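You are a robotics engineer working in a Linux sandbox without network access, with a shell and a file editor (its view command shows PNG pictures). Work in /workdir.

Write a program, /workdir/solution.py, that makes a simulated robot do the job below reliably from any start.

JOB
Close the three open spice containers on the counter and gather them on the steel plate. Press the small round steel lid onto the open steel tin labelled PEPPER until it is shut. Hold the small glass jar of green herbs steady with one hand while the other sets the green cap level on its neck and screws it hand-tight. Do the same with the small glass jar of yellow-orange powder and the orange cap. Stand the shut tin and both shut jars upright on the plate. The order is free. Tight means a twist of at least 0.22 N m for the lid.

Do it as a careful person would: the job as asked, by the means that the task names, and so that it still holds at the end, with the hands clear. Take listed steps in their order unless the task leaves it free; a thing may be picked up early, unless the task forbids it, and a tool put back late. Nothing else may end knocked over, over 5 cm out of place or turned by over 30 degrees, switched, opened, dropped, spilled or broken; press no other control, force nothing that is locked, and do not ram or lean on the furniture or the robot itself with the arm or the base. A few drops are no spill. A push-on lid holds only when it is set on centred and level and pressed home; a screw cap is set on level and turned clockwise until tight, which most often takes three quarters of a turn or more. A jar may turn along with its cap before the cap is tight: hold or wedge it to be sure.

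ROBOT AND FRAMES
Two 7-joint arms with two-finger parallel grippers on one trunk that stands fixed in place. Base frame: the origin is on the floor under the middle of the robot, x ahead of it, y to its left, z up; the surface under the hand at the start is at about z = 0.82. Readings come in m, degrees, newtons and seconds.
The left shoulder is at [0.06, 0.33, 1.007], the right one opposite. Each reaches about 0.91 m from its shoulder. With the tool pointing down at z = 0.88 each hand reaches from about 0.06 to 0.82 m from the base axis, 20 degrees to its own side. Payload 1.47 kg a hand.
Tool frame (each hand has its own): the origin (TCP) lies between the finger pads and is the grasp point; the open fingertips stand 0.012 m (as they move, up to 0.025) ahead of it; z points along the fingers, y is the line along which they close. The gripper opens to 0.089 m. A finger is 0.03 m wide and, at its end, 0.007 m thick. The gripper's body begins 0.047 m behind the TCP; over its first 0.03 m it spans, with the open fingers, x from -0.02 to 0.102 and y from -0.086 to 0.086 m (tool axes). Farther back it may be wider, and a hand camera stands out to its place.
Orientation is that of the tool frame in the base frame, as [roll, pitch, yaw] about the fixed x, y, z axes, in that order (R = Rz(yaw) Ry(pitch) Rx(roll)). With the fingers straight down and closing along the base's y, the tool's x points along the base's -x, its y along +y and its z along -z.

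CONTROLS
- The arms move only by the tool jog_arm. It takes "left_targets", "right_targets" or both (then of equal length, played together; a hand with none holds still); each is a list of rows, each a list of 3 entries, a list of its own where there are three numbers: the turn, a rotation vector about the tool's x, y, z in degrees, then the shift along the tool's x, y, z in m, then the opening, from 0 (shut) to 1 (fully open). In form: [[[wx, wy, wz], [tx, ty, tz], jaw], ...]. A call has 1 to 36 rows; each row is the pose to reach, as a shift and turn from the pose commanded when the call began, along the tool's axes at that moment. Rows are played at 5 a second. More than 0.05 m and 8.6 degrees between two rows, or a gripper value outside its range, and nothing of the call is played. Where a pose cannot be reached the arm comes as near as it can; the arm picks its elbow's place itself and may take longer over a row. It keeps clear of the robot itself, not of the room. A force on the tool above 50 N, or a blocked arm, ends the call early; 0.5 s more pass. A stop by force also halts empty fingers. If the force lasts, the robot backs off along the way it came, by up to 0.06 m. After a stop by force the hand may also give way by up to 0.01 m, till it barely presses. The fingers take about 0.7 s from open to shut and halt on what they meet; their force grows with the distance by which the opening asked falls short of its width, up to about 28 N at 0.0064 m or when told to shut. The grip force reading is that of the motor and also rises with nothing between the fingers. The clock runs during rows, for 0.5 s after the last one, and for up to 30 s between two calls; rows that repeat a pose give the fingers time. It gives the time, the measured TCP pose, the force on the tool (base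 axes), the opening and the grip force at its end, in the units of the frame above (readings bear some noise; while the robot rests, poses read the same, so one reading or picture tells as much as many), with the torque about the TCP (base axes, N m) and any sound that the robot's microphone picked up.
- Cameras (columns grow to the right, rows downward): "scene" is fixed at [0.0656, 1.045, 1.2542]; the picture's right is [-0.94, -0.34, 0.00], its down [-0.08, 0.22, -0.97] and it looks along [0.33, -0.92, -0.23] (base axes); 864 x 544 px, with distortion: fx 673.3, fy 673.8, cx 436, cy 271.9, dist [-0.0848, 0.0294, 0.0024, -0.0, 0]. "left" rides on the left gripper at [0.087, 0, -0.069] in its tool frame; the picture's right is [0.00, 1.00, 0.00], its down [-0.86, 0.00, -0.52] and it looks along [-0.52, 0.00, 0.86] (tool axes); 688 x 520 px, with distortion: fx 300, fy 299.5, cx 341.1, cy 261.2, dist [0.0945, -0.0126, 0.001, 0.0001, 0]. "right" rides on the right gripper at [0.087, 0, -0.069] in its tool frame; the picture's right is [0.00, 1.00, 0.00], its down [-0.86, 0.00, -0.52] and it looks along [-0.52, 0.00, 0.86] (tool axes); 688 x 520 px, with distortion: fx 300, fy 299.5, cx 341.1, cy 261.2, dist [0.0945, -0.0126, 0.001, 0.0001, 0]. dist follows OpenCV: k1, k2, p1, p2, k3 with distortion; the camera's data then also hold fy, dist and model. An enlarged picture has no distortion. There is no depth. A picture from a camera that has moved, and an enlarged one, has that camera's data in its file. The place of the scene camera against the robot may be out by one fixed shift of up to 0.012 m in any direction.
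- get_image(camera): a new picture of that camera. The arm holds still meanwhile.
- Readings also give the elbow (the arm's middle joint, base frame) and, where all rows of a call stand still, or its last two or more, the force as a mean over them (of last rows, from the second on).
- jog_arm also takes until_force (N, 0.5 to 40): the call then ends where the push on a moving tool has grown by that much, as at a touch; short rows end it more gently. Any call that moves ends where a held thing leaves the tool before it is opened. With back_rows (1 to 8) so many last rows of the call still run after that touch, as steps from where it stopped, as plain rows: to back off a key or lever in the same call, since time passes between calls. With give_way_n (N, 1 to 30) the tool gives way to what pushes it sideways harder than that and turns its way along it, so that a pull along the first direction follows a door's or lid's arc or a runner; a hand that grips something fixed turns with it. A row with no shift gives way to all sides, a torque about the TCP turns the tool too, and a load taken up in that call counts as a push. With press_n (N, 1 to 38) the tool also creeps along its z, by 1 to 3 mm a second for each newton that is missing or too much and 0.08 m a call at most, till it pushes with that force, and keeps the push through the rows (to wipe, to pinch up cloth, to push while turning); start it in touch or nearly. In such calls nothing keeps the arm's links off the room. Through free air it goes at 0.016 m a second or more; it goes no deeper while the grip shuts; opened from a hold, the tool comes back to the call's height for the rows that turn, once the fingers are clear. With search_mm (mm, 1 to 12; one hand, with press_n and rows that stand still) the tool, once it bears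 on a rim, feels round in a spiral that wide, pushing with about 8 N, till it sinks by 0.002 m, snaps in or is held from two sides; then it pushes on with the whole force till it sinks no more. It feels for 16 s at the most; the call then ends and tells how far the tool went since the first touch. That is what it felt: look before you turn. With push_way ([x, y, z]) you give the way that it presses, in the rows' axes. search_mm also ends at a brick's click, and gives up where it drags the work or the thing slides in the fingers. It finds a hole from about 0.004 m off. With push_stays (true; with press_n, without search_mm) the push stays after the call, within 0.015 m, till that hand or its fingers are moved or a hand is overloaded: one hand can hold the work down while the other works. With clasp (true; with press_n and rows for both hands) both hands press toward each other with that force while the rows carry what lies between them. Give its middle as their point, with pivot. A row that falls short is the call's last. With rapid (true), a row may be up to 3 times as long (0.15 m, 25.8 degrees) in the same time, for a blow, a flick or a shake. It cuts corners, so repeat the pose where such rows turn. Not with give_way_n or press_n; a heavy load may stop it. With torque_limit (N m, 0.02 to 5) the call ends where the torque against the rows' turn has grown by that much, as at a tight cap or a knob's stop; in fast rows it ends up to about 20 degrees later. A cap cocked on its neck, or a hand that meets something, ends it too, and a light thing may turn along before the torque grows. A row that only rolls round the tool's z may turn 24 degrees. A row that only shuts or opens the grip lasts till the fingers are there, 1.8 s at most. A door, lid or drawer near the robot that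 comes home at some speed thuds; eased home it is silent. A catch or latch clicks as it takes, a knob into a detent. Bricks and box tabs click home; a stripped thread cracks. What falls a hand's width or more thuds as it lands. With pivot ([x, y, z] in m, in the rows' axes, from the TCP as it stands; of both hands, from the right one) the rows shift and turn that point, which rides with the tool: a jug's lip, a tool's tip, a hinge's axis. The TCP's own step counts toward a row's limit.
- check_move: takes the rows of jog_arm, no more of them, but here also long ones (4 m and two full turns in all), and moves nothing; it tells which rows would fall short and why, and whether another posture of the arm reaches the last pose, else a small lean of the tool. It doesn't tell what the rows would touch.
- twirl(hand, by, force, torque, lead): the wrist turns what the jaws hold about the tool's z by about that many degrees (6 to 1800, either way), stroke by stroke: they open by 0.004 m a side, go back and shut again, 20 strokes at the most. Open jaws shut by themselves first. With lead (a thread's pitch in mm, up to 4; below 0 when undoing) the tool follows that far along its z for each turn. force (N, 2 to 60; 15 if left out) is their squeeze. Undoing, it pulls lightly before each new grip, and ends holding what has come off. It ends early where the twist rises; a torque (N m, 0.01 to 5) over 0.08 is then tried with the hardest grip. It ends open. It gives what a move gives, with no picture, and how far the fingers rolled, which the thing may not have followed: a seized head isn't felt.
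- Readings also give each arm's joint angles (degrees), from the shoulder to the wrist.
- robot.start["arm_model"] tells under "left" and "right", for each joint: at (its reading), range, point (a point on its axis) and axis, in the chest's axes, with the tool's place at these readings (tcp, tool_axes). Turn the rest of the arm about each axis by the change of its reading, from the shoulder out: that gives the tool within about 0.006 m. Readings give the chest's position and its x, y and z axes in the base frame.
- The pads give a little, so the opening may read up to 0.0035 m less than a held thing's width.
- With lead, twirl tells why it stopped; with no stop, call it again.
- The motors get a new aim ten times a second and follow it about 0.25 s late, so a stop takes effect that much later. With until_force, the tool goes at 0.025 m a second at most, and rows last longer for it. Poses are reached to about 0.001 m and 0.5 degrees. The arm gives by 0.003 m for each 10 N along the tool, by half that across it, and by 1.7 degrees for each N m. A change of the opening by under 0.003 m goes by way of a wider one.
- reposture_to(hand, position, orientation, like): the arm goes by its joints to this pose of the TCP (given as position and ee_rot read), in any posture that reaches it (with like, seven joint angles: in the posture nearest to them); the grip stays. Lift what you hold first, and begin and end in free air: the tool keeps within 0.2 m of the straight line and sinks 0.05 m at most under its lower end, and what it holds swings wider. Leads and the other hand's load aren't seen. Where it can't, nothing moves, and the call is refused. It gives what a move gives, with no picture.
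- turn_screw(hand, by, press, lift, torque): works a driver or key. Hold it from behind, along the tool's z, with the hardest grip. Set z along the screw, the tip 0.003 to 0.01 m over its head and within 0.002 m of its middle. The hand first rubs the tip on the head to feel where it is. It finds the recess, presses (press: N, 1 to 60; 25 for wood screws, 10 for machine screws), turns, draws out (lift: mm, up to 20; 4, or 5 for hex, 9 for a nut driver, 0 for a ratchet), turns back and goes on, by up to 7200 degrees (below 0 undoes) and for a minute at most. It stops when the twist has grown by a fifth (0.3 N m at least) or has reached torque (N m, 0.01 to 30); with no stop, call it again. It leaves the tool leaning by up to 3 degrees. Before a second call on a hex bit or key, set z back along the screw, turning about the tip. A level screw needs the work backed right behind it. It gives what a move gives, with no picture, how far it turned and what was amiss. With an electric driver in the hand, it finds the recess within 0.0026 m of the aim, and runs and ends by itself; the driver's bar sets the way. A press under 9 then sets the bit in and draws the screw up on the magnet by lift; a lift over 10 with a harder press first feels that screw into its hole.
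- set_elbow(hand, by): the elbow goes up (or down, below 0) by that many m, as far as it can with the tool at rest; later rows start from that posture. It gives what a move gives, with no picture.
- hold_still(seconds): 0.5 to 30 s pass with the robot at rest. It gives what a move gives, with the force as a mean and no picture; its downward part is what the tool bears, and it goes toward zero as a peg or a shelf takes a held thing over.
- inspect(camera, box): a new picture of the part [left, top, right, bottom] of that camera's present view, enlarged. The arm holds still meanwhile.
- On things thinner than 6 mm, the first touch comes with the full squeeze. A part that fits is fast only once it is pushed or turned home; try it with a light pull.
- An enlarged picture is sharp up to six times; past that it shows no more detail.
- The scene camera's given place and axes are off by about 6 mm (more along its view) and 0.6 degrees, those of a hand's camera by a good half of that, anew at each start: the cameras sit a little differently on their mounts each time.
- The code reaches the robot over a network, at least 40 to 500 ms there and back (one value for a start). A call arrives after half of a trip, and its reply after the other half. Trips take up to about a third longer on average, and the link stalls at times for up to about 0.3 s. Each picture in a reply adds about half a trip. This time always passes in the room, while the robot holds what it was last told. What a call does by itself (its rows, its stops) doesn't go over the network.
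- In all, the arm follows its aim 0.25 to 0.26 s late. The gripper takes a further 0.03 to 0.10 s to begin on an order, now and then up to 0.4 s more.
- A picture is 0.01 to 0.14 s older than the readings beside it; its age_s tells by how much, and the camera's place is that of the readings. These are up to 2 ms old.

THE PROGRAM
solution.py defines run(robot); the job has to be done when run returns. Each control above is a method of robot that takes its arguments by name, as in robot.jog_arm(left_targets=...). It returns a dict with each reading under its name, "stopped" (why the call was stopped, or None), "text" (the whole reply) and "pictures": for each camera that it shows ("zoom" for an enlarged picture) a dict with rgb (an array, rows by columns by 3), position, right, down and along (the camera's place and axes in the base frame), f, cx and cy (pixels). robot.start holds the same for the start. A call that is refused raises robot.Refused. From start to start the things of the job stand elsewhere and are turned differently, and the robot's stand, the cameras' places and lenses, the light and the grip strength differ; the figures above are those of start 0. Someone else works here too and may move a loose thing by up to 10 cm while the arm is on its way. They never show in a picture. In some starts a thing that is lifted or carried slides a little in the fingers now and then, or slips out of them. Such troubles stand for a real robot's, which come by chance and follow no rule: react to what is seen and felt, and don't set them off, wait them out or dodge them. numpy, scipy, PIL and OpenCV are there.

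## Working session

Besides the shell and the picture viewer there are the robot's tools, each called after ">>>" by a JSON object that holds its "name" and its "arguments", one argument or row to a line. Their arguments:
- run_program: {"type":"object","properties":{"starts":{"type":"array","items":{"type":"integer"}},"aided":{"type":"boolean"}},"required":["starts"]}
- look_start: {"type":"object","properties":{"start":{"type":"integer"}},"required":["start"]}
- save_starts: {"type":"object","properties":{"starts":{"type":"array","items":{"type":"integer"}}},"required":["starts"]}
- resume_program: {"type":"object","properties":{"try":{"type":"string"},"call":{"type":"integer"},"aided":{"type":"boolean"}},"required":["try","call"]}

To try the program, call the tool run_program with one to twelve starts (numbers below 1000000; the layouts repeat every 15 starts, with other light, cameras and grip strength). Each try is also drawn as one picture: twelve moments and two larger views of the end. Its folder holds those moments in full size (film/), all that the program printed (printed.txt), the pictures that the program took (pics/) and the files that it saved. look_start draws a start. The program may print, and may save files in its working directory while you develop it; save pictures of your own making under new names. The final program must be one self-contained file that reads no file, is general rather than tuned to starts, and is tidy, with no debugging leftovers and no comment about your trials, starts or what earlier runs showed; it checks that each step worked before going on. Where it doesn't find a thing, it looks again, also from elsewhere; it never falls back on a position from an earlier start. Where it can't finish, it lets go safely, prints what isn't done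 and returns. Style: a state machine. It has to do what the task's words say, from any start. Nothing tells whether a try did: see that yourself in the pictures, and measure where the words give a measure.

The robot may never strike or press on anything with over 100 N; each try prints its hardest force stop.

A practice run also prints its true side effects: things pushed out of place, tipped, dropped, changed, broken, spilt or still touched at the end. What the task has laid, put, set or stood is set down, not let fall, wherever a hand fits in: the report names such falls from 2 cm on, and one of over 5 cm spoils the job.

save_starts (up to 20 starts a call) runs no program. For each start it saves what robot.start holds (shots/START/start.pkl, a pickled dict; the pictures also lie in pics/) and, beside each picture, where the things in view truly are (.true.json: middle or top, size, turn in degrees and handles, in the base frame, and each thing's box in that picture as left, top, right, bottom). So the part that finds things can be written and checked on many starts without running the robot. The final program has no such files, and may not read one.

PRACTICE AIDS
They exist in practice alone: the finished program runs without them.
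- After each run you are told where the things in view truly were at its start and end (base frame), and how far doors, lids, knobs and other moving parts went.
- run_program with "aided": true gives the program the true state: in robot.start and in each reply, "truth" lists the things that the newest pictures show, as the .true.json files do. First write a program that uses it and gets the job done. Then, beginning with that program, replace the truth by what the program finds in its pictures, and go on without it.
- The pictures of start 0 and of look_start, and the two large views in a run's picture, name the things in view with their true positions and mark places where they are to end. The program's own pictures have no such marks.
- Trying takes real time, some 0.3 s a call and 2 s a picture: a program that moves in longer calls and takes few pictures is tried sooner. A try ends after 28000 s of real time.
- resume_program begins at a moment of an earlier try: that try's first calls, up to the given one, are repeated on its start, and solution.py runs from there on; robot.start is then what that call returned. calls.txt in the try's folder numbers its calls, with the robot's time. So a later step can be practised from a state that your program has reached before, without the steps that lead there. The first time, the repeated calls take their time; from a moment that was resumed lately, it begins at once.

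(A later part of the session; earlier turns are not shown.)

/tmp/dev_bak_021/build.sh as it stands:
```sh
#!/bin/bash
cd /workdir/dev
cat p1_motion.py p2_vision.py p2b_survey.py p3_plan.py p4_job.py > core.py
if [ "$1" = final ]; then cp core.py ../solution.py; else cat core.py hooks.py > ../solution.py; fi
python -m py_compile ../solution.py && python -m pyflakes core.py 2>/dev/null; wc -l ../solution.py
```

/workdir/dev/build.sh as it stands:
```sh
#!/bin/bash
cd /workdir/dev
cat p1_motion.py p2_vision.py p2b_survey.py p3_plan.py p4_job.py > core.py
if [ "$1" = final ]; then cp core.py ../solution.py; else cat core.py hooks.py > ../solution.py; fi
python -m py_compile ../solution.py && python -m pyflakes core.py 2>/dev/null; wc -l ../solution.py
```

>>> {"name": "run_program", "arguments": {
  "starts": [210,211,212,213,214,215,216,217,218,219,220,221]
}}

```text
start 210: the program ran to its end; ended at 630 s after 403 calls; force stops 0; side effects: none; picture: runs/027_start210/film.png
truly, at the start (base frame, m): pepper tin middle [0.429, 0.116, 0.857], turned 174.0 degrees; steel dinner plate middle [0.692, 0.041, 0.83], turned -3.0 degrees; spice jar middle [0.434, -0.005, 0.87], turned 179.0 degrees; spice jar middle [0.443, -0.289, 0.87], turned -103.0 degrees; lid middle [0.58, -0.17, 0.829], turned -90.0 degrees; pepper tin lid middle [0.5, 0.27, 0.827], turned -90.0 degrees; lid middle [0.55, 0.03, 0.829], turned -90.0 degrees
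truly, at the end (base frame, m): pepper tin middle [0.693, 0.077, 0.861], turned -179.0 degrees; steel dinner plate middle [0.692, 0.041, 0.83], turned -3.0 degrees; spice jar middle [0.73, 0.008, 0.874], turned 155.0 degrees; spice jar middle [0.656, 0.009, 0.874], turned -40.0 degrees; ginger root middle [0.51, -0.54, 0.834], turned -10.0 degrees; onion middle [0.58, -0.48, 0.859], turned -90.0 degrees
truly, parts that move: right burner knob turns from 0 (shut) to 180 (open) degrees: 0 at the start, 0 to 0 on the way, 0 at the end; lighter button slides from 0 (shut) to 14 (open) mm: -0 at the start, -0 to -0 on the way, -0 at the end; left burner knob turns from 0 (shut) to 180 (open) degrees: 0 at the start, 0 to 0 on the way, 0 at the end; left store cupboard door turns from 0 (shut) to 108 (open) degrees: 0 at the start, 0 to 0 on the way, 0 at the end; right pot cupboard door turns from 0 (shut) to 108 (open) degrees: 0 at the start, 0 to 0 on the way, 0 at the end; right store cupboard door turns from 0 (shut) to 108 (open) degrees: 0 at the start, 0 to 0 on the way, 0 at the end

start 211: the program ran to its end; ended at 756 s after 498 calls; force stops 0; side effects: none; picture: runs/027_start211/film.png
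truly, at the start (base frame, m): pepper tin middle [0.359, 0.135, 0.857], turned 24.0 degrees; steel dinner plate middle [0.59, 0.14, 0.83], turned -90.0 degrees; spice jar middle [0.356, -0.032, 0.87], turned 46.0 degrees; spice jar middle [0.415, -0.275, 0.87], turned 123.0 degrees; lid middle [0.45, 0.08, 0.829], turned -90.0 degrees; lid middle [0.48, -0.12, 0.829], turned -90.0 degrees; pepper tin lid middle [0.4, 0.32, 0.827], turned -90.0 degrees; right burner knob middle [0.716, 0.159, 0.873], turned to 0.0 degrees (shut 0.0, open 180.0)
truly, at the end (base frame, m): pepper tin middle [0.589, 0.174, 0.861], turned 43.0 degrees; steel dinner plate middle [0.59, 0.14, 0.83], turned -90.0 degrees; spice jar middle [0.628, 0.108, 0.874], turned 45.0 degrees; spice jar middle [0.551, 0.107, 0.874], turned 151.0 degrees; ginger root middle [0.41, -0.49, 0.834], turned -10.0 degrees; onion middle [0.48, -0.43, 0.859], turned -90.0 degrees; garlic bulb middle [0.51, -0.5, 0.846], turned -50.0 degrees; kitchen scale tare button middle [0.594, -0.625, 0.839], slid to -0.0 (shut 0.0, open 0.002); dish cloth middle [0.451, -0.771, 0.821], its own corners [[0.275, -0.635, 0.821], [0.315, -0.936, 0.821], [0.617, -0.902, 0.821], [0.577, -0.602, 0.821]], 100% lying open
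truly, parts that move: right burner knob turns from 0 (shut) to 180 (open) degrees: 0 at the start, 0 to 0 on the way, 0 at the end; lighter button slides from 0 (shut) to 14 (open) mm: -0 at the start, -0 to -0 on the way, -0 at the end; kitchen scale tare button slides from 0 (shut) to 2 (open) mm: -0 at the start, -0 to -0 on the way, -0 at the end; left burner knob turns from 0 (shut) to 180 (open) degrees: 0 at the start, 0 to 0 on the way, 0 at the end
GATHER: the orange jar has slid down in the fingers

start 212: the program ran to its end; ended at 674 s after 426 calls; force stops 0; side effects: none; picture: runs/027_start212/film.png
truly, at the start (base frame, m): pepper tin middle [0.395, 0.005, 0.857], turned -39.0 degrees; steel dinner plate middle [0.64, 0.04, 0.83], turned -90.0 degrees; spice jar middle [0.445, -0.12, 0.87], turned -48.0 degrees; spice jar middle [0.386, -0.498, 0.87], turned -177.0 degrees; pepper tin lid middle [0.45, 0.22, 0.827], turned -90.0 degrees; lid middle [0.5, -0.02, 0.829], turned -90.0 degrees; lid middle [0.53, -0.22, 0.829], turned -90.0 degrees
truly, at the end (base frame, m): pepper tin middle [0.64, 0.076, 0.861], turned -60.0 degrees; steel dinner plate middle [0.64, 0.04, 0.83], turned -90.0 degrees; spice jar middle [0.679, 0.008, 0.874], turned -56.0 degrees; spice jar middle [0.602, 0.008, 0.874], turned -119.0 degrees; onion middle [0.53, -0.53, 0.859], turned -90.0 degrees; ginger root middle [0.46, -0.59, 0.834], turned -10.0 degrees; garlic bulb middle [0.56, -0.6, 0.846], turned -50.0 degrees
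truly, parts that move: right burner knob turns from 0 (shut) to 180 (open) degrees: 0 at the start, 0 to 0 on the way, 0 at the end; left burner knob turns from 0 (shut) to 180 (open) degrees: 0 at the start, 0 to 0 on the way, 0 at the end; left store cupboard door turns from 0 (shut) to 108 (open) degrees: 0 at the start, 0 to 0 on the way, 0 at the end; right pot cupboard door turns from 0 (shut) to 108 (open) degrees: 0 at the start, 0 to 0 on the way, 0 at the end; right store cupboard door turns from 0 (shut) to 108 (open) degrees: 0 at the start, 0 to 0 on the way, 0 at the end; kitchen scale tare button slides from 0 (shut) to 2 (open) mm: -0 at the start, -0 to -0 on the way, -0 at the end; top right drawer unit drawer slides from 0 (shut) to 475 (open) mm: 0 at the start, 0 to 0 on the way, 0 at the end; second right drawer unit drawer slides from 0 (shut) to 475 (open) mm: 0 at the start, 0 to 0 on the way, 0 at the end

start 213: the program ran to its end; ended at 535 s after 364 calls; force stops 0; side effects: none; picture: runs/027_start213/film.png
truly, at the start (base frame, m): pepper tin middle [0.513, 0.161, 0.857], turned 25.0 degrees; steel dinner plate middle [0.69, 0.09, 0.83], turned -90.0 degrees; spice jar middle [0.591, -0.086, 0.87], turned 33.0 degrees; spice jar middle [0.549, -0.322, 0.87], turned -39.0 degrees; pepper tin lid middle [0.5, 0.27, 0.827], turned -90.0 degrees; lid middle [0.55, 0.03, 0.829], turned -90.0 degrees; lid middle [0.58, -0.17, 0.829], turned -90.0 degrees
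truly, at the end (base frame, m): pepper tin middle [0.691, 0.127, 0.861], turned -3.0 degrees; steel dinner plate middle [0.69, 0.09, 0.83], turned -90.0 degrees; spice jar middle [0.728, 0.06, 0.874], turned 13.0 degrees; spice jar middle [0.653, 0.061, 0.874], turned 3.0 degrees; ginger root middle [0.51, -0.54, 0.834], turned -10.0 degrees; onion middle [0.58, -0.48, 0.859], turned -90.0 degrees
truly, parts that move: right burner knob turns from 0 (shut) to 180 (open) degrees: 0 at the start, 0 to 0 on the way, 0 at the end; lighter button slides from 0 (shut) to 14 (open) mm: -0 at the start, -0 to -0 on the way, -0 at the end; left burner knob turns from 0 (shut) to 180 (open) degrees: 0 at the start, 0 to 0 on the way, 0 at the end; kitchen scale tare button slides from 0 (shut) to 2 (open) mm: -0 at the start, -0 to -0 on the way, -0 at the end

start 214: the program ran to its end; ended at 687 s after 488 calls; force stops 0; side effects: none; picture: runs/027_start214/film.png
truly, at the start (base frame, m): pepper tin middle [0.585, 0.344, 0.857], turned -148.0 degrees; steel dinner plate middle [0.64, 0.14, 0.83], turned -90.0 degrees; spice jar middle [0.434, 0.013, 0.87], turned -50.0 degrees; spice jar middle [0.4, -0.345, 0.87], turned -115.0 degrees; lid middle [0.53, -0.12, 0.829], turned -90.0 degrees; pepper tin lid middle [0.45, 0.32, 0.827], turned -90.0 degrees; lid middle [0.5, 0.08, 0.829], turned -90.0 degrees; onion middle [0.53, -0.43, 0.859], turned -90.0 degrees
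truly, at the end (base frame, m): pepper tin middle [0.64, 0.177, 0.861], turned -164.0 degrees; steel dinner plate middle [0.64, 0.14, 0.83], turned -90.0 degrees; spice jar middle [0.677, 0.107, 0.874], turned -75.0 degrees; spice jar middle [0.601, 0.108, 0.874], turned -36.0 degrees; ginger root middle [0.46, -0.49, 0.834], turned -10.0 degrees; onion middle [0.53, -0.43, 0.859], turned -90.0 degrees; garlic bulb middle [0.56, -0.5, 0.846], turned -50.0 degrees; dish cloth middle [0.501, -0.771, 0.821], its own corners [[0.325, -0.635, 0.821], [0.365, -0.936, 0.821], [0.667, -0.902, 0.821], [0.627, -0.602, 0.821]], 100% lying open
truly, parts that move: right burner knob turns from 0 (shut) to 180 (open) degrees: 0 at the start, 0 to 0 on the way, 0 at the end; kitchen scale tare button slides from 0 (shut) to 2 (open) mm: -0 at the start, -0 to -0 on the way, -0 at the end; lighter button slides from 0 (shut) to 14 (open) mm: -0 at the start, -0 to -0 on the way, -0 at the end; left burner knob turns from 0 (shut) to 180 (open) degrees: 0 at the start, 0 to 0 on the way, 0 at the end; left store cupboard door turns from 0 (shut) to 108 (open) degrees: 0 at the start, 0 to 0 on the way, 0 at the end; right store cupboard door turns from 0 (shut) to 108 (open) degrees: 0 at the start, 0 to 0 on the way, 0 at the end
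GATHER: the left hand was stopped in row 1 (left hand): the force on the tool changed by as much as was asked; the commanded pose now lies on the row's line, as far along as the tool got
RECOVER: the green jar has slipped out of the fingers
GATHER: the left hand was stopped in row 3 (left hand): the force on the tool changed by as much as was asked; the commanded pose now lies on the row's line, as far along as the tool got

start 215: the program ran to its end; ended at 637 s after 472 calls; force stops 0; side effects: none; picture: runs/027_start215/film.png
truly, at the start (base frame, m): pepper tin middle [0.61, 0.302, 0.857], turned 66.0 degrees; steel dinner plate middle [0.69, 0.04, 0.83], turned -90.0 degrees; spice jar middle [0.474, -0.084, 0.87], turned -90.0 degrees; spice jar middle [0.547, -0.384, 0.87], turned 155.0 degrees; white bowl of coconut paste middle [0.745, 0.662, 0.85], turned -90.0 degrees; lid middle [0.55, -0.02, 0.829], turned -90.0 degrees; lid middle [0.58, -0.22, 0.829], turned -90.0 degrees; steel bowl middle [0.735, 0.86, 0.845], turned -90.0 degrees; spoon middle [0.755, 0.755, 0.829], turned 2.0 degrees
truly, at the end (base frame, m): pepper tin middle [0.69, 0.074, 0.861], turned 46.0 degrees; steel dinner plate middle [0.69, 0.04, 0.83], turned -90.0 degrees; spice jar middle [0.726, 0.008, 0.874], turned -101.0 degrees; spice jar middle [0.653, 0.008, 0.874], turned -155.0 degrees; ginger root middle [0.51, -0.59, 0.834], turned -10.0 degrees; onion middle [0.58, -0.53, 0.859], turned -90.0 degrees; garlic bulb middle [0.61, -0.6, 0.846], turned -50.0 degrees
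truly, parts that move: right burner knob turns from 0 (shut) to 180 (open) degrees: 0 at the start, 0 to 0 on the way, 0 at the end; lighter button slides from 0 (shut) to 14 (open) mm: -0 at the start, -0 to -0 on the way, -0 at the end; left burner knob turns from 0 (shut) to 180 (open) degrees: 0 at the start, 0 to 0 on the way, 0 at the end; right pot cupboard door turns from 0 (shut) to 108 (open) degrees: 0 at the start, 0 to 0 on the way, 0 at the end; left store cupboard door turns from 0 (shut) to 108 (open) degrees: 0 at the start, 0 to 0 on the way, 0 at the end; right store cupboard door turns from 0 (shut) to 108 (open) degrees: 0 at the start, 0 to 0 on the way, 0 at the end

start 216: the program ran to its end; ended at 737 s after 446 calls; force stops 0; side effects: none; picture: runs/027_start216/film.png
truly, at the start (base frame, m): pepper tin middle [0.396, 0.102, 0.857], turned 43.0 degrees; steel dinner plate middle [0.64, 0.09, 0.83], turned -90.0 degrees; spice jar middle [0.516, -0.1, 0.87], turned 91.0 degrees; spice jar middle [0.487, -0.265, 0.87], turned 72.0 degrees; lid middle [0.5, 0.03, 0.829], turned -90.0 degrees; pepper tin lid middle [0.45, 0.27, 0.827], turned -90.0 degrees; lid middle [0.53, -0.17, 0.829], turned -90.0 degrees
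truly, at the end (base frame, m): pepper tin middle [0.642, 0.126, 0.861], turned 26.0 degrees; steel dinner plate middle [0.64, 0.09, 0.83], turned -90.0 degrees; spice jar middle [0.68, 0.06, 0.874], turned 68.0 degrees; spice jar middle [0.604, 0.06, 0.874], turned 102.0 degrees; ginger root middle [0.46, -0.54, 0.834], turned -10.0 degrees; onion middle [0.53, -0.48, 0.859], turned -90.0 degrees
truly, parts that move: right burner knob turns from 0 (shut) to 180 (open) degrees: 0 at the start, 0 to 0 on the way, 0 at the end; lighter button slides from 0 (shut) to 14 (open) mm: -0 at the start, -0 to -0 on the way, -0 at the end; left burner knob turns from 0 (shut) to 180 (open) degrees: 0 at the start, 0 to 0 on the way, 0 at the end; kitchen scale tare button slides from 0 (shut) to 2 (open) mm: -0 at the start, -0 to -0 on the way, -0 at the end
FETCH: the lid has slipped

start 217: the program ran to its end; ended at 697 s after 382 calls; force stops 0; side effects: none; picture: runs/027_start217/film.png
truly, at the start (base frame, m): pepper tin middle [0.522, 0.315, 0.857], turned -3.0 degrees; steel dinner plate middle [0.64, 0.04, 0.83], turned -90.0 degrees; spice jar middle [0.498, -0.158, 0.87], turned -120.0 degrees; spice jar middle [0.464, -0.367, 0.87], turned -68.0 degrees; pepper tin lid middle [0.45, 0.22, 0.827], turned -90.0 degrees; lid middle [0.53, -0.22, 0.829], turned -90.0 degrees; lid middle [0.5, -0.02, 0.829], turned -90.0 degrees; onion middle [0.53, -0.53, 0.859], turned -90.0 degrees; right burner knob middle [0.766, 0.059, 0.873], turned to 0.0 degrees (shut 0.0, open 180.0); lighter button middle [0.817, 0.218, 0.916], slid to -0.0 (shut 0.0, open 0.014); milk pan middle [0.75, -0.34, 0.869], turned -110.0 degrees; left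 burner knob middle [0.766, 0.37, 0.873], turned to 0.0 degrees (shut 0.0, open 180.0)
truly, at the end (base frame, m): pepper tin middle [0.641, 0.079, 0.861], turned -55.0 degrees; steel dinner plate middle [0.64, 0.04, 0.83], turned -90.0 degrees; spice jar middle [0.68, 0.007, 0.874], turned -131.0 degrees; spice jar middle [0.604, 0.01, 0.874], turned -21.0 degrees; onion middle [0.53, -0.53, 0.859], turned -90.0 degrees; ginger root middle [0.46, -0.59, 0.834], turned -10.0 degrees; garlic bulb middle [0.56, -0.6, 0.846], turned -50.0 degrees
truly, parts that move: right burner knob turns from 0 (shut) to 180 (open) degrees: 0 at the start, 0 to 0 on the way, 0 at the end; lighter button slides from 0 (shut) to 14 (open) mm: -0 at the start, -0 to -0 on the way, -0 at the end; left burner knob turns from 0 (shut) to 180 (open) degrees: 0 at the start, 0 to 0 on the way, 0 at the end; right pot cupboard door turns from 0 (shut) to 108 (open) degrees: 0 at the start, 0 to 0 on the way, 0 at the end; left store cupboard door turns from 0 (shut) to 108 (open) degrees: 0 at the start, 0 to 0 on the way, 0 at the end; right store cupboard door turns from 0 (shut) to 108 (open) degrees: 0 at the start, 0 to 0 on the way, 0 at the end; kitchen scale tare button slides from 0 (shut) to 2 (open) mm: -0 at the start, -0 to -0 on the way, -0 at the end; top right drawer unit drawer slides from 0 (shut) to 475 (open) mm: 0 at the start, 0 to 0 on the way, 0 at the end

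start 218: the program ran to its end; ended at 592 s after 404 calls; force stops 0; side effects: none; picture: runs/027_start218/film.png
truly, at the start (base frame, m): pepper tin middle [0.467, 0.142, 0.857], turned 43.0 degrees; steel dinner plate middle [0.64, 0.09, 0.83], turned -90.0 degrees; spice jar middle [0.363, 0.104, 0.87], turned -64.0 degrees; spice jar middle [0.592, -0.327, 0.87], turned 106.0 degrees; pepper tin lid middle [0.45, 0.27, 0.827], turned -90.0 degrees; lid middle [0.5, 0.03, 0.829], turned -90.0 degrees; lid middle [0.53, -0.17, 0.829], turned -90.0 degrees; right burner knob middle [0.766, 0.109, 0.873], turned to 0.0 degrees (shut 0.0, open 180.0); lighter button middle [0.817, 0.268, 0.916], slid to -0.0 (shut 0.0, open 0.014)
truly, at the end (base frame, m): pepper tin middle [0.64, 0.127, 0.861], turned 20.0 degrees; steel dinner plate middle [0.64, 0.09, 0.83], turned -90.0 degrees; spice jar middle [0.678, 0.058, 0.874], turned -74.0 degrees; spice jar middle [0.601, 0.059, 0.874], turned 154.0 degrees; ginger root middle [0.46, -0.54, 0.834], turned -10.0 degrees; onion middle [0.53, -0.48, 0.859], turned -90.0 degrees
truly, parts that move: right burner knob turns from 0 (shut) to 180 (open) degrees: 0 at the start, 0 to 0 on the way, 0 at the end; lighter button slides from 0 (shut) to 14 (open) mm: -0 at the start, -0 to -0 on the way, -0 at the end; left burner knob turns from 0 (shut) to 180 (open) degrees: 0 at the start, 0 to 0 on the way, 0 at the end; left store cupboard door turns from 0 (shut) to 108 (open) degrees: 0 at the start, 0 to 0 on the way, 0 at the end; kitchen scale tare button slides from 0 (shut) to 2 (open) mm: -0 at the start, -0 to -0 on the way, -0 at the end

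start 219: the program ran to its end; ended at 805 s after 422 calls; force stops 0; side effects: none; picture: runs/027_start219/film.png
truly, at the start (base frame, m): pepper tin middle [0.393, 0.125, 0.857], turned 136.0 degrees; steel dinner plate middle [0.64, 0.09, 0.83], turned -90.0 degrees; spice jar middle [0.467, -0.084, 0.87], turned 36.0 degrees; spice jar middle [0.424, -0.294, 0.87], turned 28.0 degrees; lid middle [0.53, -0.17, 0.829], turned -90.0 degrees; pepper tin lid middle [0.45, 0.27, 0.827], turned -90.0 degrees; lid middle [0.5, 0.03, 0.829], turned -90.0 degrees; onion middle [0.53, -0.48, 0.859], turned -90.0 degrees
truly, at the end (base frame, m): pepper tin middle [0.64, 0.125, 0.861], turned 119.0 degrees; steel dinner plate middle [0.64, 0.09, 0.83], turned -90.0 degrees; spice jar middle [0.677, 0.057, 0.874], turned 6.0 degrees; spice jar middle [0.601, 0.059, 0.874], turned 64.0 degrees; ginger root middle [0.46, -0.54, 0.834], turned -10.0 degrees; onion middle [0.53, -0.48, 0.859], turned -90.0 degrees
truly, parts that move: right burner knob turns from 0 (shut) to 180 (open) degrees: 0 at the start, 0 to 0 on the way, 0 at the end; lighter button slides from 0 (shut) to 14 (open) mm: -0 at the start, -0 to -0 on the way, -0 at the end; left burner knob turns from 0 (shut) to 180 (open) degrees: 0 at the start, 0 to 0 on the way, 0 at the end; kitchen scale tare button slides from 0 (shut) to 2 (open) mm: -0 at the start, -0 to -0 on the way, -0 at the end
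GATHER: the green jar has slid down in the fingers

start 220: the program ran to its end; ended at 602 s after 430 calls; force stops 0; side effects: none; picture: runs/027_start220/film.png
truly, at the start (base frame, m): pepper tin middle [0.511, 0.119, 0.857], turned 79.0 degrees; steel dinner plate middle [0.69, 0.09, 0.83], turned -90.0 degrees; spice jar middle [0.541, -0.068, 0.87], turned 32.0 degrees; spice jar middle [0.444, -0.314, 0.87], turned -70.0 degrees; pepper tin lid middle [0.5, 0.27, 0.827], turned -90.0 degrees; lid middle [0.58, -0.17, 0.829], turned -90.0 degrees; lid middle [0.55, 0.03, 0.829], turned -90.0 degrees
truly, at the end (base frame, m): pepper tin middle [0.69, 0.128, 0.861], turned 57.0 degrees; steel dinner plate middle [0.69, 0.09, 0.83], turned -90.0 degrees; spice jar middle [0.728, 0.06, 0.874], turned 10.0 degrees; spice jar middle [0.656, 0.063, 0.874], turned -60.0 degrees; ginger root middle [0.51, -0.54, 0.834], turned -10.0 degrees; onion middle [0.58, -0.48, 0.859], turned -90.0 degrees; garlic bulb middle [0.61, -0.55, 0.846], turned -50.0 degrees
truly, parts that move: right burner knob turns from 0 (shut) to 180 (open) degrees: 0 at the start, 0 to 0 on the way, 0 at the end; lighter button slides from 0 (shut) to 14 (open) mm: -0 at the start, -0 to -0 on the way, -0 at the end; left burner knob turns from 0 (shut) to 180 (open) degrees: 0 at the start, 0 to 0 on the way, 0 at the end; left store cupboard door turns from 0 (shut) to 108 (open) degrees: 0 at the start, 0 to 0 on the way, 0 at the end; right pot cupboard door turns from 0 (shut) to 108 (open) degrees: 0 at the start, 0 to 0 on the way, 0 at the end; right store cupboard door turns from 0 (shut) to 108 (open) degrees: 0 at the start, 0 to 0 on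 the way, 0 at the end; kitchen scale tare button slides from 0 (shut) to 2 (open) mm: -0 at the start, -0 to -0 on the way, -0 at the end; top right drawer unit drawer slides from 0 (shut) to 475 (open) mm: 0 at the start, 0 to 0 on the way, 0 at the end

start 221: the program ran to its end; ended at 690 s after 481 calls; force stops 0; side effects: none; picture: runs/027_start221/film.png
truly, at the start (base frame, m): pepper tin middle [0.475, -0.13, 0.857], turned -151.0 degrees; steel dinner plate middle [0.69, 0.04, 0.83], turned -90.0 degrees; spice jar middle [0.413, 0.065, 0.87], turned -9.0 degrees; spice jar middle [0.514, -0.391, 0.87], turned -147.0 degrees; lid middle [0.58, -0.22, 0.829], turned -90.0 degrees; pepper tin lid middle [0.5, 0.22, 0.827], turned -90.0 degrees; lid middle [0.55, -0.02, 0.829], turned -90.0 degrees; onion middle [0.58, -0.53, 0.859], turned -90.0 degrees; ginger root middle [0.51, -0.59, 0.834], turned -10.0 degrees
truly, at the end (base frame, m): pepper tin middle [0.686, 0.078, 0.861], turned -143.0 degrees; steel dinner plate middle [0.69, 0.04, 0.83], turned -90.0 degrees; spice jar middle [0.727, 0.008, 0.874], turned -27.0 degrees; spice jar middle [0.654, 0.011, 0.874], turned -99.0 degrees; ginger root middle [0.51, -0.59, 0.834], turned -10.0 degrees; onion middle [0.58, -0.53, 0.859], turned -90.0 degrees; garlic bulb middle [0.61, -0.6, 0.846], turned -50.0 degrees
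truly, parts that move: right burner knob turns from 0 (shut) to 180 (open) degrees: 0 at the start, 0 to 0 on the way, 0 at the end; lighter button slides from 0 (shut) to 14 (open) mm: -0 at the start, -0 to -0 on the way, -0 at the end; left burner knob turns from 0 (shut) to 180 (open) degrees: 0 at the start, 0 to 0 on the way, 0 at the end; left store cupboard door turns from 0 (shut) to 108 (open) degrees: 0 at the start, 0 to 0 on the way, 0 at the end; top right drawer unit drawer slides from 0 (shut) to 475 (open) mm: 0 at the start, 0 to 0 on the way, 0 at the end; kitchen scale tare button slides from 0 (shut) to 2 (open) mm: -0 at the start, -0 to -0 on the way, -0 at the end
```

```bash
cd /workdir; cmp solution.py dev/final_a.py && echo same; ls runs | tail -14; for d in runs/027_*; do echo "== $d: $(cat $d/printed.txt | cut -c1-110 | tr '\n' '|')"; done; ls runs/027_start214 runs/027_start214/film; ls runs/027_start214/pics | wc -l; cat dev/mont.py
```

```text
same
026_start114
026_start115
027_start210
027_start211
027_start212
027_start213
027_start214
027_start215
027_start216
027_start217
027_start218
027_start219
027_start220
027_start221
== runs/027_start210: 
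== runs/027_start211: GATHER: the orange jar has slid down in the fingers|
== runs/027_start212: 
== runs/027_start213: 
== runs/027_start214: GATHER: the left hand was stopped in row 1 (left hand): the force on the tool changed by as much as was asked;|RECOVER: the green jar has slipped out of the fingers|GATHER: the left hand was stopped in row 3 (left hand): the force on the tool changed by as much as was asked;|
== runs/027_start215: 
== runs/027_start216: FETCH: the lid has slipped|
== runs/027_start217: 
== runs/027_start218: 
== runs/027_start219: GATHER: the green jar has slid down in the fingers|
== runs/027_start220: 
== runs/027_start221: 
runs/027_start214:
calls.txt
film
film.png
pics
printed.txt
solution.py

runs/027_start214/film:
00_0s.png
01_31s.png
02_65s.png
03_88s.png
04_127s.png
05_159s.png
06_220s.png
07_276s.png
08_381s.png
09_471s.png
10_630s.png
11_687s.png
94
import sys, cv2, numpy as np
# usage: mont.py out cols width files...
out, cols, W = sys.argv[1], int(sys.argv[2]), int(sys.argv[3])
ims = []
for f in sys.argv[4:]:
    im = cv2.imread(f); im = cv2.resize(im, (W, int(im.shape[0] * W / im.shape[1])), interpolation=cv2.INTER_AREA)
    cv2.putText(im, f.split('/')[-1][:-4], (4, 14), cv2.FONT_HERSHEY_SIMPLEX, 0.45, (0, 255, 255), 1); ims.append(im)
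H = max(i.shape[0] for i in ims); rows = (len(ims) + cols - 1) // cols
M = np.zeros((H * rows, W * cols, 3), np.uint8)
for k, i in enumerate(ims): M[(k // cols) * H:(k // cols) * H + i.shape[0], (k % cols) * W:(k % cols + 1) * W] = i
cv2.imwrite(out, M)
```

View /workdir/runs/027_start214/film.png

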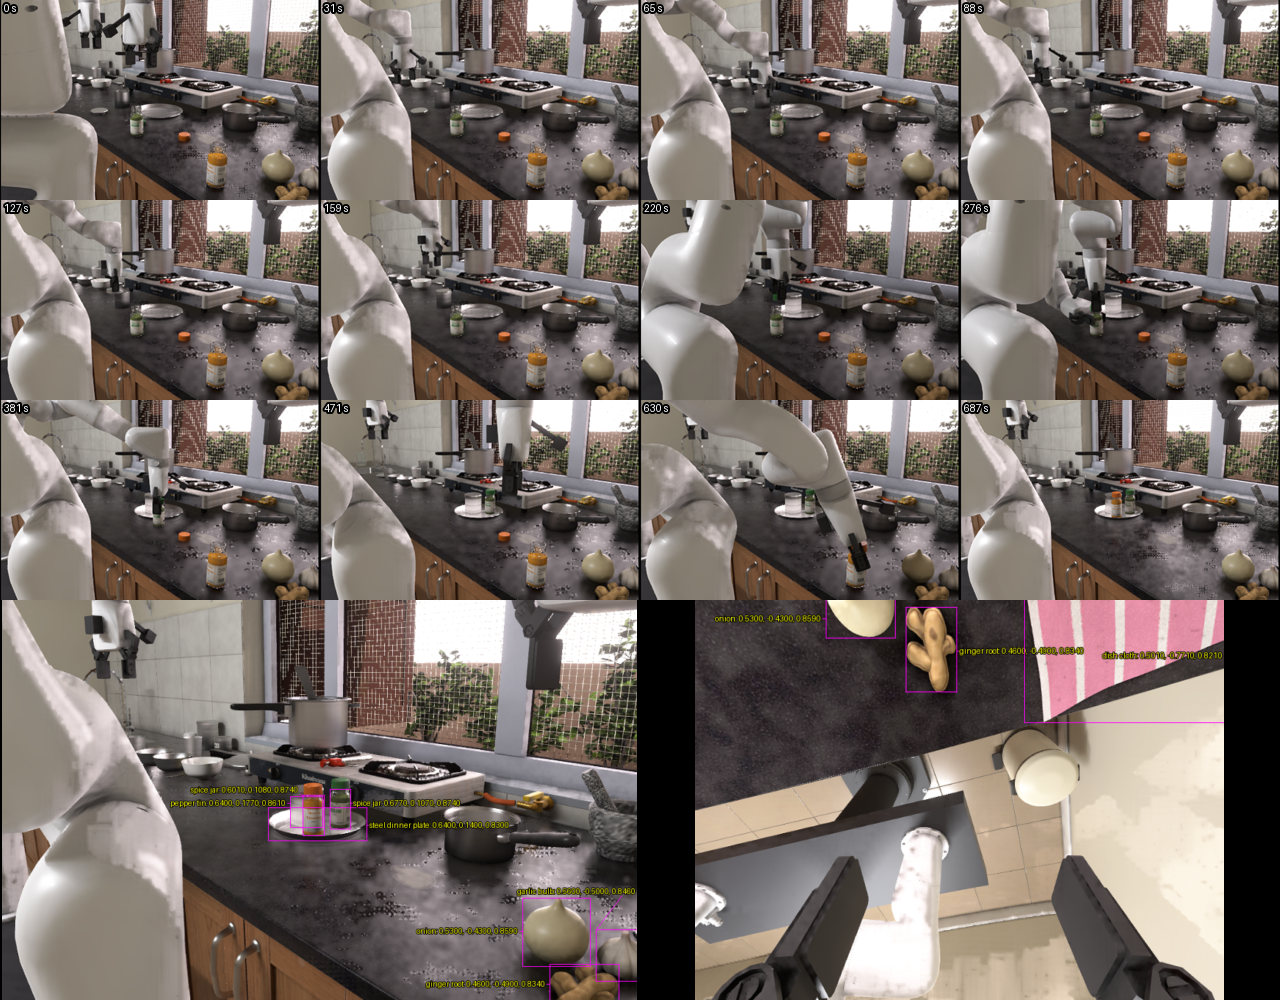

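```bash
cd /workdir; head -5 runs/027_start214/calls.txt | cut -c1-220; grep -n -i -E "stop|heard|left the" runs/027_start214/calls.txt | cut -c1-260 | tail -20; ls runs/027_start214/pics | grep png | tr '\n' ' '
```

```text
1 4.1 s reposture_to
2 4.9 s jog_arm
3 8.8 s reposture_to
4 9.6 s jog_arm
5 9.6 s get_image
000_left.png 000_right.png 000_scene.png 006_left.png 007_right.png 016_zoom.png 017_zoom.png 022_zoom.png 028_zoom.png 029_zoom.png 037_zoom.png 038_zoom.png 041_zoom.png 042_zoom.png 049_zoom.png 082_zoom.png 129_zoom.png 143_zoom.png 148_zoom.png 163_left.png 174_left.png 175_right.png 183_zoom.png 186_zoom.png 198_left.png 263_zoom.png 269_zoom.png 306_left.png 307_right.png 311_zoom.png 314_zoom.png 344_left.png 345_right.png 351_zoom.png 357_zoom.png 371_left.png 381_left.png 382_right.png 387_zoom.png 391_zoom.png 417_left.png 477_zoom.png 484_zoom.png 520_right.png 531_left.png 532_right.png 536_zoom.png 
```

```bash
cd /workdir; cat > dev/ends.py <<'E'
import sys, glob, cv2, numpy as np
ims=[]
for d in sorted(sum((glob.glob(f'/workdir/runs/{r}_*') for r in sys.argv[2:]),[])):
    f=sorted(glob.glob(d+'/pics/*zoom*.png'))[-1]
    im=cv2.resize(cv2.imread(f),(400,302),interpolation=cv2.INTER_AREA)
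    cv2.putText(im,d.split('_')[-1],(4,16),cv2.FONT_HERSHEY_SIMPLEX,0.55,(0,255,255),1); ims.append(im)
while len(ims)%4: ims.append(np.zeros_like(ims[0]))
cv2.imwrite(sys.argv[1],np.vstack([np.hstack(ims[k:k+4]) for k in range(0,len(ims),4)]))
E
python dev/ends.py /tmp/ends027.png 027
```

```text
(no output)
```

View /tmp/ends027.png

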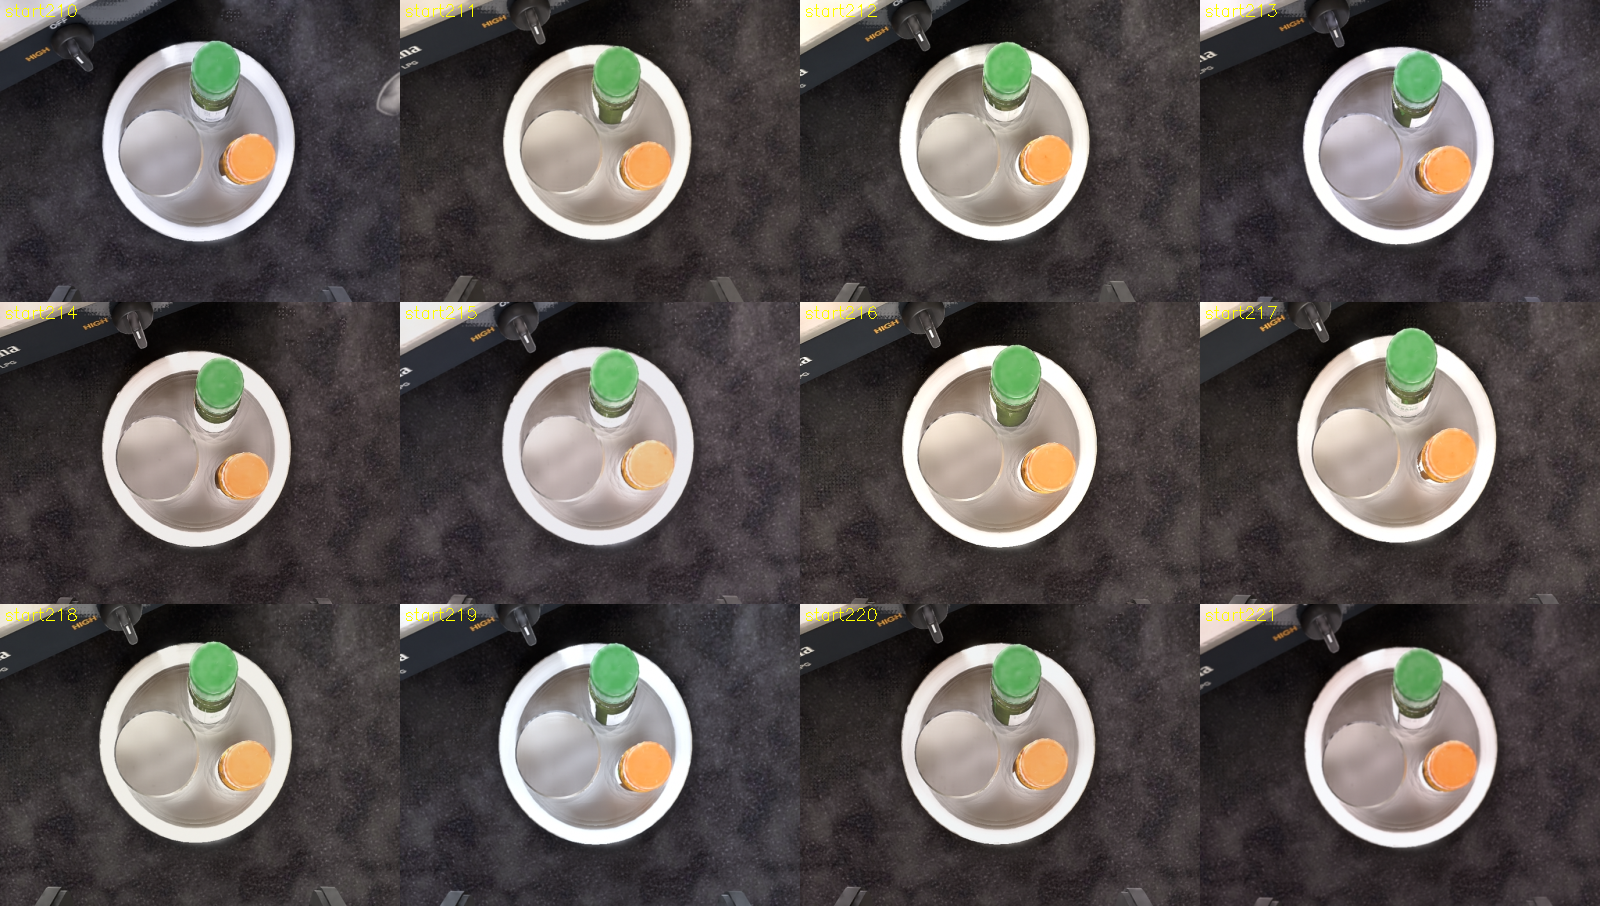

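```bash
cd /workdir/runs/027_start214; python ../../dev/mont.py /tmp/m214.png 4 380 pics/263_zoom.png pics/269_zoom.png pics/306_left.png pics/311_zoom.png pics/314_zoom.png pics/344_left.png pics/351_zoom.png pics/357_zoom.png; sed -n 238,325p calls.txt | awk '{printf "%s:%s:%s ", $1,$2,substr($4,1,3)}'
```

```text
238:334.1:jog 239:334.9:jog 240:336.6:jog 241:337.6:jog 242:338.8:jog 243:340.0:jog 244:341.2:jog 245:342.4:jog 246:343.2:jog 247:344.4:jog 248:345.4:jog 249:347.3:jog 250:348.6:jog 251:349.4:jog 252:350.2:jog 253:351.0:jog 254:352.2:jog 255:353.2:jog 256:354.0:jog 257:354.8:jog 258:355.6:jog 259:356.4:jog 260:357.5:jog 261:359.2:rep 262:360.6:jog 263:362.0:rep 264:362.8:jog 265:364.2:rep 266:365.0:jog 267:365.1:get 268:365.3:get 269:369.1:rep 270:369.9:jog 271:371.4:jog 272:371.5:ins 273:372.8:jog 274:374.6:jog 275:374.6:ins 276:375.7:jog 277:376.9:jog 278:377.9:jog 279:381.3:jog 280:382.8:jog 281:383.8:jog 282:386.2:jog 283:388.3:jog 284:389.1:jog 285:389.9:jog 286:390.7:jog 287:391.7:jog 288:392.9:jog 289:393.7:jog 290:394.7:jog 291:395.5:jog 292:396.2:jog 293:399.3:jog 294:400.5:jog 295:401.5:jog 296:402.5:jog 297:405.0:rep 298:406.8:jog 299:408.3:rep 300:409.1:jog 301:411.2:rep 302:412.8:jog 303:412.9:get 304:413.1:get 305:416.6:rep 306:417.4:jog 307:419.0:jog 308:420.0:jog 309:421.0:jog 310:421.0:ins 311:422.4:jog 312:424.4:jog 313:425.4:jog 314:426.4:jog 315:426.5:ins 316:427.6:jog 317:428.9:jog 318:432.3:jog 319:434.0:jog 320:435.0:jog 321:437.5:jog 322:438.5:jog 323:439.4:jog 324:441.8:jog 325:444.2:jog 
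```

View /tmp/m214.png

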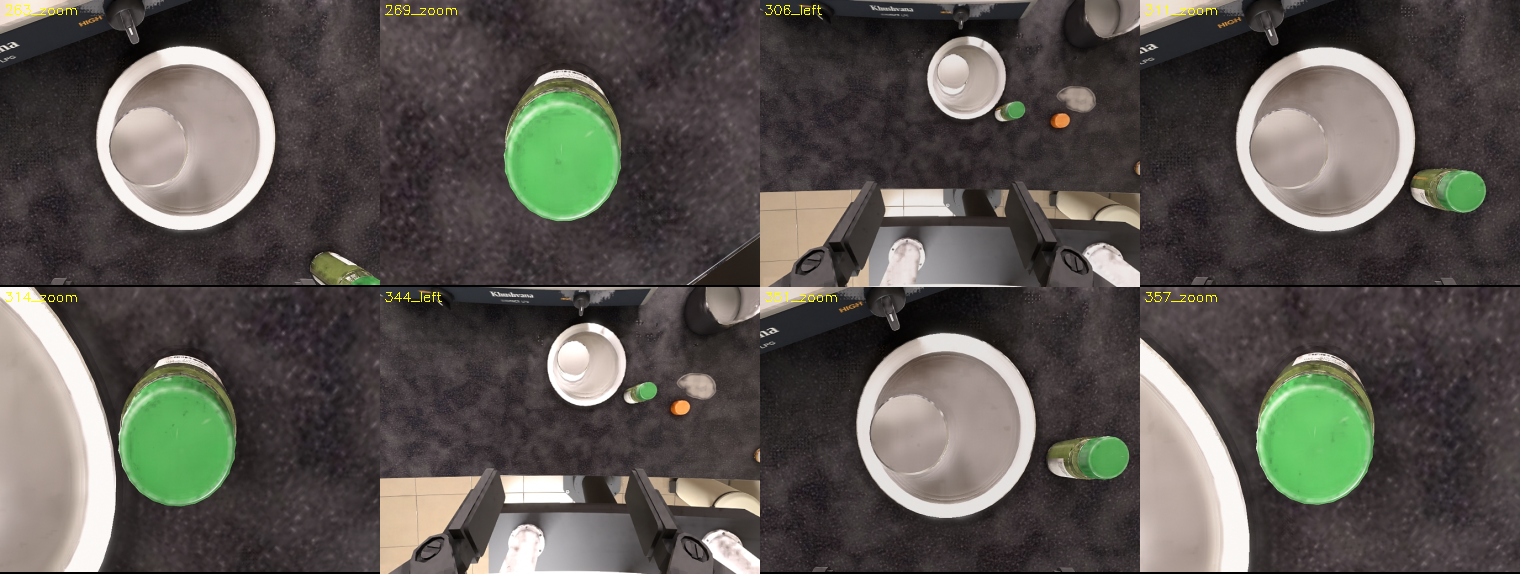

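```bash
cd /workdir/dev; ./build.sh; cat tr.sh
```

```text
1576 ../solution.py
#!/bin/bash
# compact trace: tr.sh run start [from-regex] [lines]
f=/workdir/runs/$1_start$2/trace.txt
awk -v p="${3:-.}" '$0~p{f=1} f' $f | grep -v '^CALIBRATE\|^CHOOSE\|^$\|^\[' | sed -e "s/'//g" -e 's/stopped in row [0-9]* ([a-z]* hand): //' -e 's/the force on the tool changed.*got/touch/' -e 's/0\.\([0-9]\)/.\1/g' -e 's/green/g/g; s/orange/o/g' | head -${4:-60} | cut -c1-${5:-190}
```

>>> {"name": "run_program", "arguments": {
  "starts": [214,216,229],
  "aided": true
}}

```text
start 214: the program ran to its end; ended at 572 s after 402 calls; force stops 0; side effects: none; picture: runs/028_start214/film.png
truly, at the start (base frame, m): pepper tin middle [0.585, 0.344, 0.857], turned -148.0 degrees; steel dinner plate middle [0.64, 0.14, 0.83], turned -90.0 degrees; spice jar middle [0.434, 0.013, 0.87], turned -50.0 degrees; spice jar middle [0.4, -0.345, 0.87], turned -115.0 degrees; lid middle [0.53, -0.12, 0.829], turned -90.0 degrees; pepper tin lid middle [0.45, 0.32, 0.827], turned -90.0 degrees; lid middle [0.5, 0.08, 0.829], turned -90.0 degrees; onion middle [0.53, -0.43, 0.859], turned -90.0 degrees
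truly, at the end (base frame, m): pepper tin middle [0.639, 0.176, 0.861], turned -165.0 degrees; steel dinner plate middle [0.64, 0.14, 0.83], turned -90.0 degrees; spice jar middle [0.677, 0.108, 0.874], turned -68.0 degrees; spice jar middle [0.604, 0.109, 0.874], turned -37.0 degrees; ginger root middle [0.46, -0.49, 0.834], turned -10.0 degrees; onion middle [0.53, -0.43, 0.859], turned -90.0 degrees; garlic bulb middle [0.56, -0.5, 0.846], turned -50.0 degrees; dish cloth middle [0.501, -0.771, 0.821], its own corners [[0.325, -0.635, 0.821], [0.365, -0.936, 0.821], [0.667, -0.902, 0.821], [0.627, -0.602, 0.821]], 100% lying open
truly, parts that move: right burner knob turns from 0 (shut) to 180 (open) degrees: 0 at the start, 0 to 0 on the way, 0 at the end; kitchen scale tare button slides from 0 (shut) to 2 (open) mm: -0 at the start, -0 to -0 on the way, -0 at the end; lighter button slides from 0 (shut) to 14 (open) mm: -0 at the start, -0 to -0 on the way, -0 at the end; left burner knob turns from 0 (shut) to 180 (open) degrees: 0 at the start, 0 to 0 on the way, 0 at the end; left store cupboard door turns from 0 (shut) to 108 (open) degrees: 0 at the start, 0 to 0 on the way, 0 at the end; right store cupboard door turns from 0 (shut) to 108 (open) degrees: 0 at the start, 0 to 0 on the way, 0 at the end
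troubles 0

start 216: the program ran to its end; ended at 696 s after 421 calls; force stops 0; side effects: none; picture: runs/028_start216/film.png
truly, at the start (base frame, m): pepper tin middle [0.396, 0.102, 0.857], turned 43.0 degrees; steel dinner plate middle [0.64, 0.09, 0.83], turned -90.0 degrees; spice jar middle [0.516, -0.1, 0.87], turned 91.0 degrees; spice jar middle [0.487, -0.265, 0.87], turned 72.0 degrees; lid middle [0.5, 0.03, 0.829], turned -90.0 degrees; pepper tin lid middle [0.45, 0.27, 0.827], turned -90.0 degrees; lid middle [0.53, -0.17, 0.829], turned -90.0 degrees
truly, at the end (base frame, m): pepper tin middle [0.641, 0.124, 0.861], turned 27.0 degrees; steel dinner plate middle [0.64, 0.09, 0.83], turned -90.0 degrees; spice jar middle [0.678, 0.058, 0.874], turned 62.0 degrees; spice jar middle [0.603, 0.059, 0.874], turned 111.0 degrees; ginger root middle [0.46, -0.54, 0.834], turned -10.0 degrees; onion middle [0.53, -0.48, 0.859], turned -90.0 degrees
truly, parts that move: right burner knob turns from 0 (shut) to 180 (open) degrees: 0 at the start, 0 to 0 on the way, 0 at the end; lighter button slides from 0 (shut) to 14 (open) mm: -0 at the start, -0 to -0 on the way, -0 at the end; left burner knob turns from 0 (shut) to 180 (open) degrees: 0 at the start, 0 to 0 on the way, 0 at the end; kitchen scale tare button slides from 0 (shut) to 2 (open) mm: -0 at the start, -0 to -0 on the way, -0 at the end
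GATHER: the green jar has slid down in the fingers
troubles 1

start 229: the program ran to its end; ended at 537 s after 378 calls; force stops 0; side effects: none; picture: runs/028_start229/film.png
truly, at the start (base frame, m): pepper tin middle [0.585, 0.344, 0.857], turned -148.0 degrees; steel dinner plate middle [0.64, 0.14, 0.83], turned -90.0 degrees; spice jar middle [0.434, 0.013, 0.87], turned -50.0 degrees; spice jar middle [0.4, -0.345, 0.87], turned -115.0 degrees; lid middle [0.53, -0.12, 0.829], turned -90.0 degrees; lid middle [0.5, 0.08, 0.829], turned -90.0 degrees
truly, at the end (base frame, m): pepper tin middle [0.639, 0.176, 0.861], turned -164.0 degrees; steel dinner plate middle [0.64, 0.14, 0.83], turned -90.0 degrees; spice jar middle [0.678, 0.109, 0.874], turned -72.0 degrees; spice jar middle [0.6, 0.107, 0.874], turned -36.0 degrees; ginger root middle [0.46, -0.49, 0.834], turned -10.0 degrees; onion middle [0.53, -0.43, 0.859], turned -90.0 degrees; garlic bulb middle [0.56, -0.5, 0.846], turned -50.0 degrees; kitchen scale tare button middle [0.644, -0.625, 0.839], slid to -0.0 (shut 0.0, open 0.002); dish cloth middle [0.501, -0.771, 0.821], its own corners [[0.325, -0.635, 0.821], [0.365, -0.936, 0.821], [0.667, -0.902, 0.821], [0.627, -0.602, 0.821]], 100% lying open
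truly, parts that move: right burner knob turns from 0 (shut) to 180 (open) degrees: 0 at the start, 0 to 0 on the way, 0 at the end; kitchen scale tare button slides from 0 (shut) to 2 (open) mm: -0 at the start, -0 to -0 on the way, -0 at the end; lighter button slides from 0 (shut) to 14 (open) mm: -0 at the start, -0 to -0 on the way, -0 at the end; left burner knob turns from 0 (shut) to 180 (open) degrees: 0 at the start, 0 to 0 on the way, 0 at the end; right pot cupboard door turns from 0 (shut) to 108 (open) degrees: 0 at the start, 0 to 0 on the way, 0 at the end; left store cupboard door turns from 0 (shut) to 108 (open) degrees: 0 at the start, 0 to 0 on the way, 0 at the end; right store cupboard door turns from 0 (shut) to 108 (open) degrees: 0 at the start, 0 to 0 on the way, 0 at the end; top right drawer unit drawer slides from 0 (shut) to 475 (open) mm: 0 at the start, 0 to 0 on the way, 0 at the end
troubles 0
```

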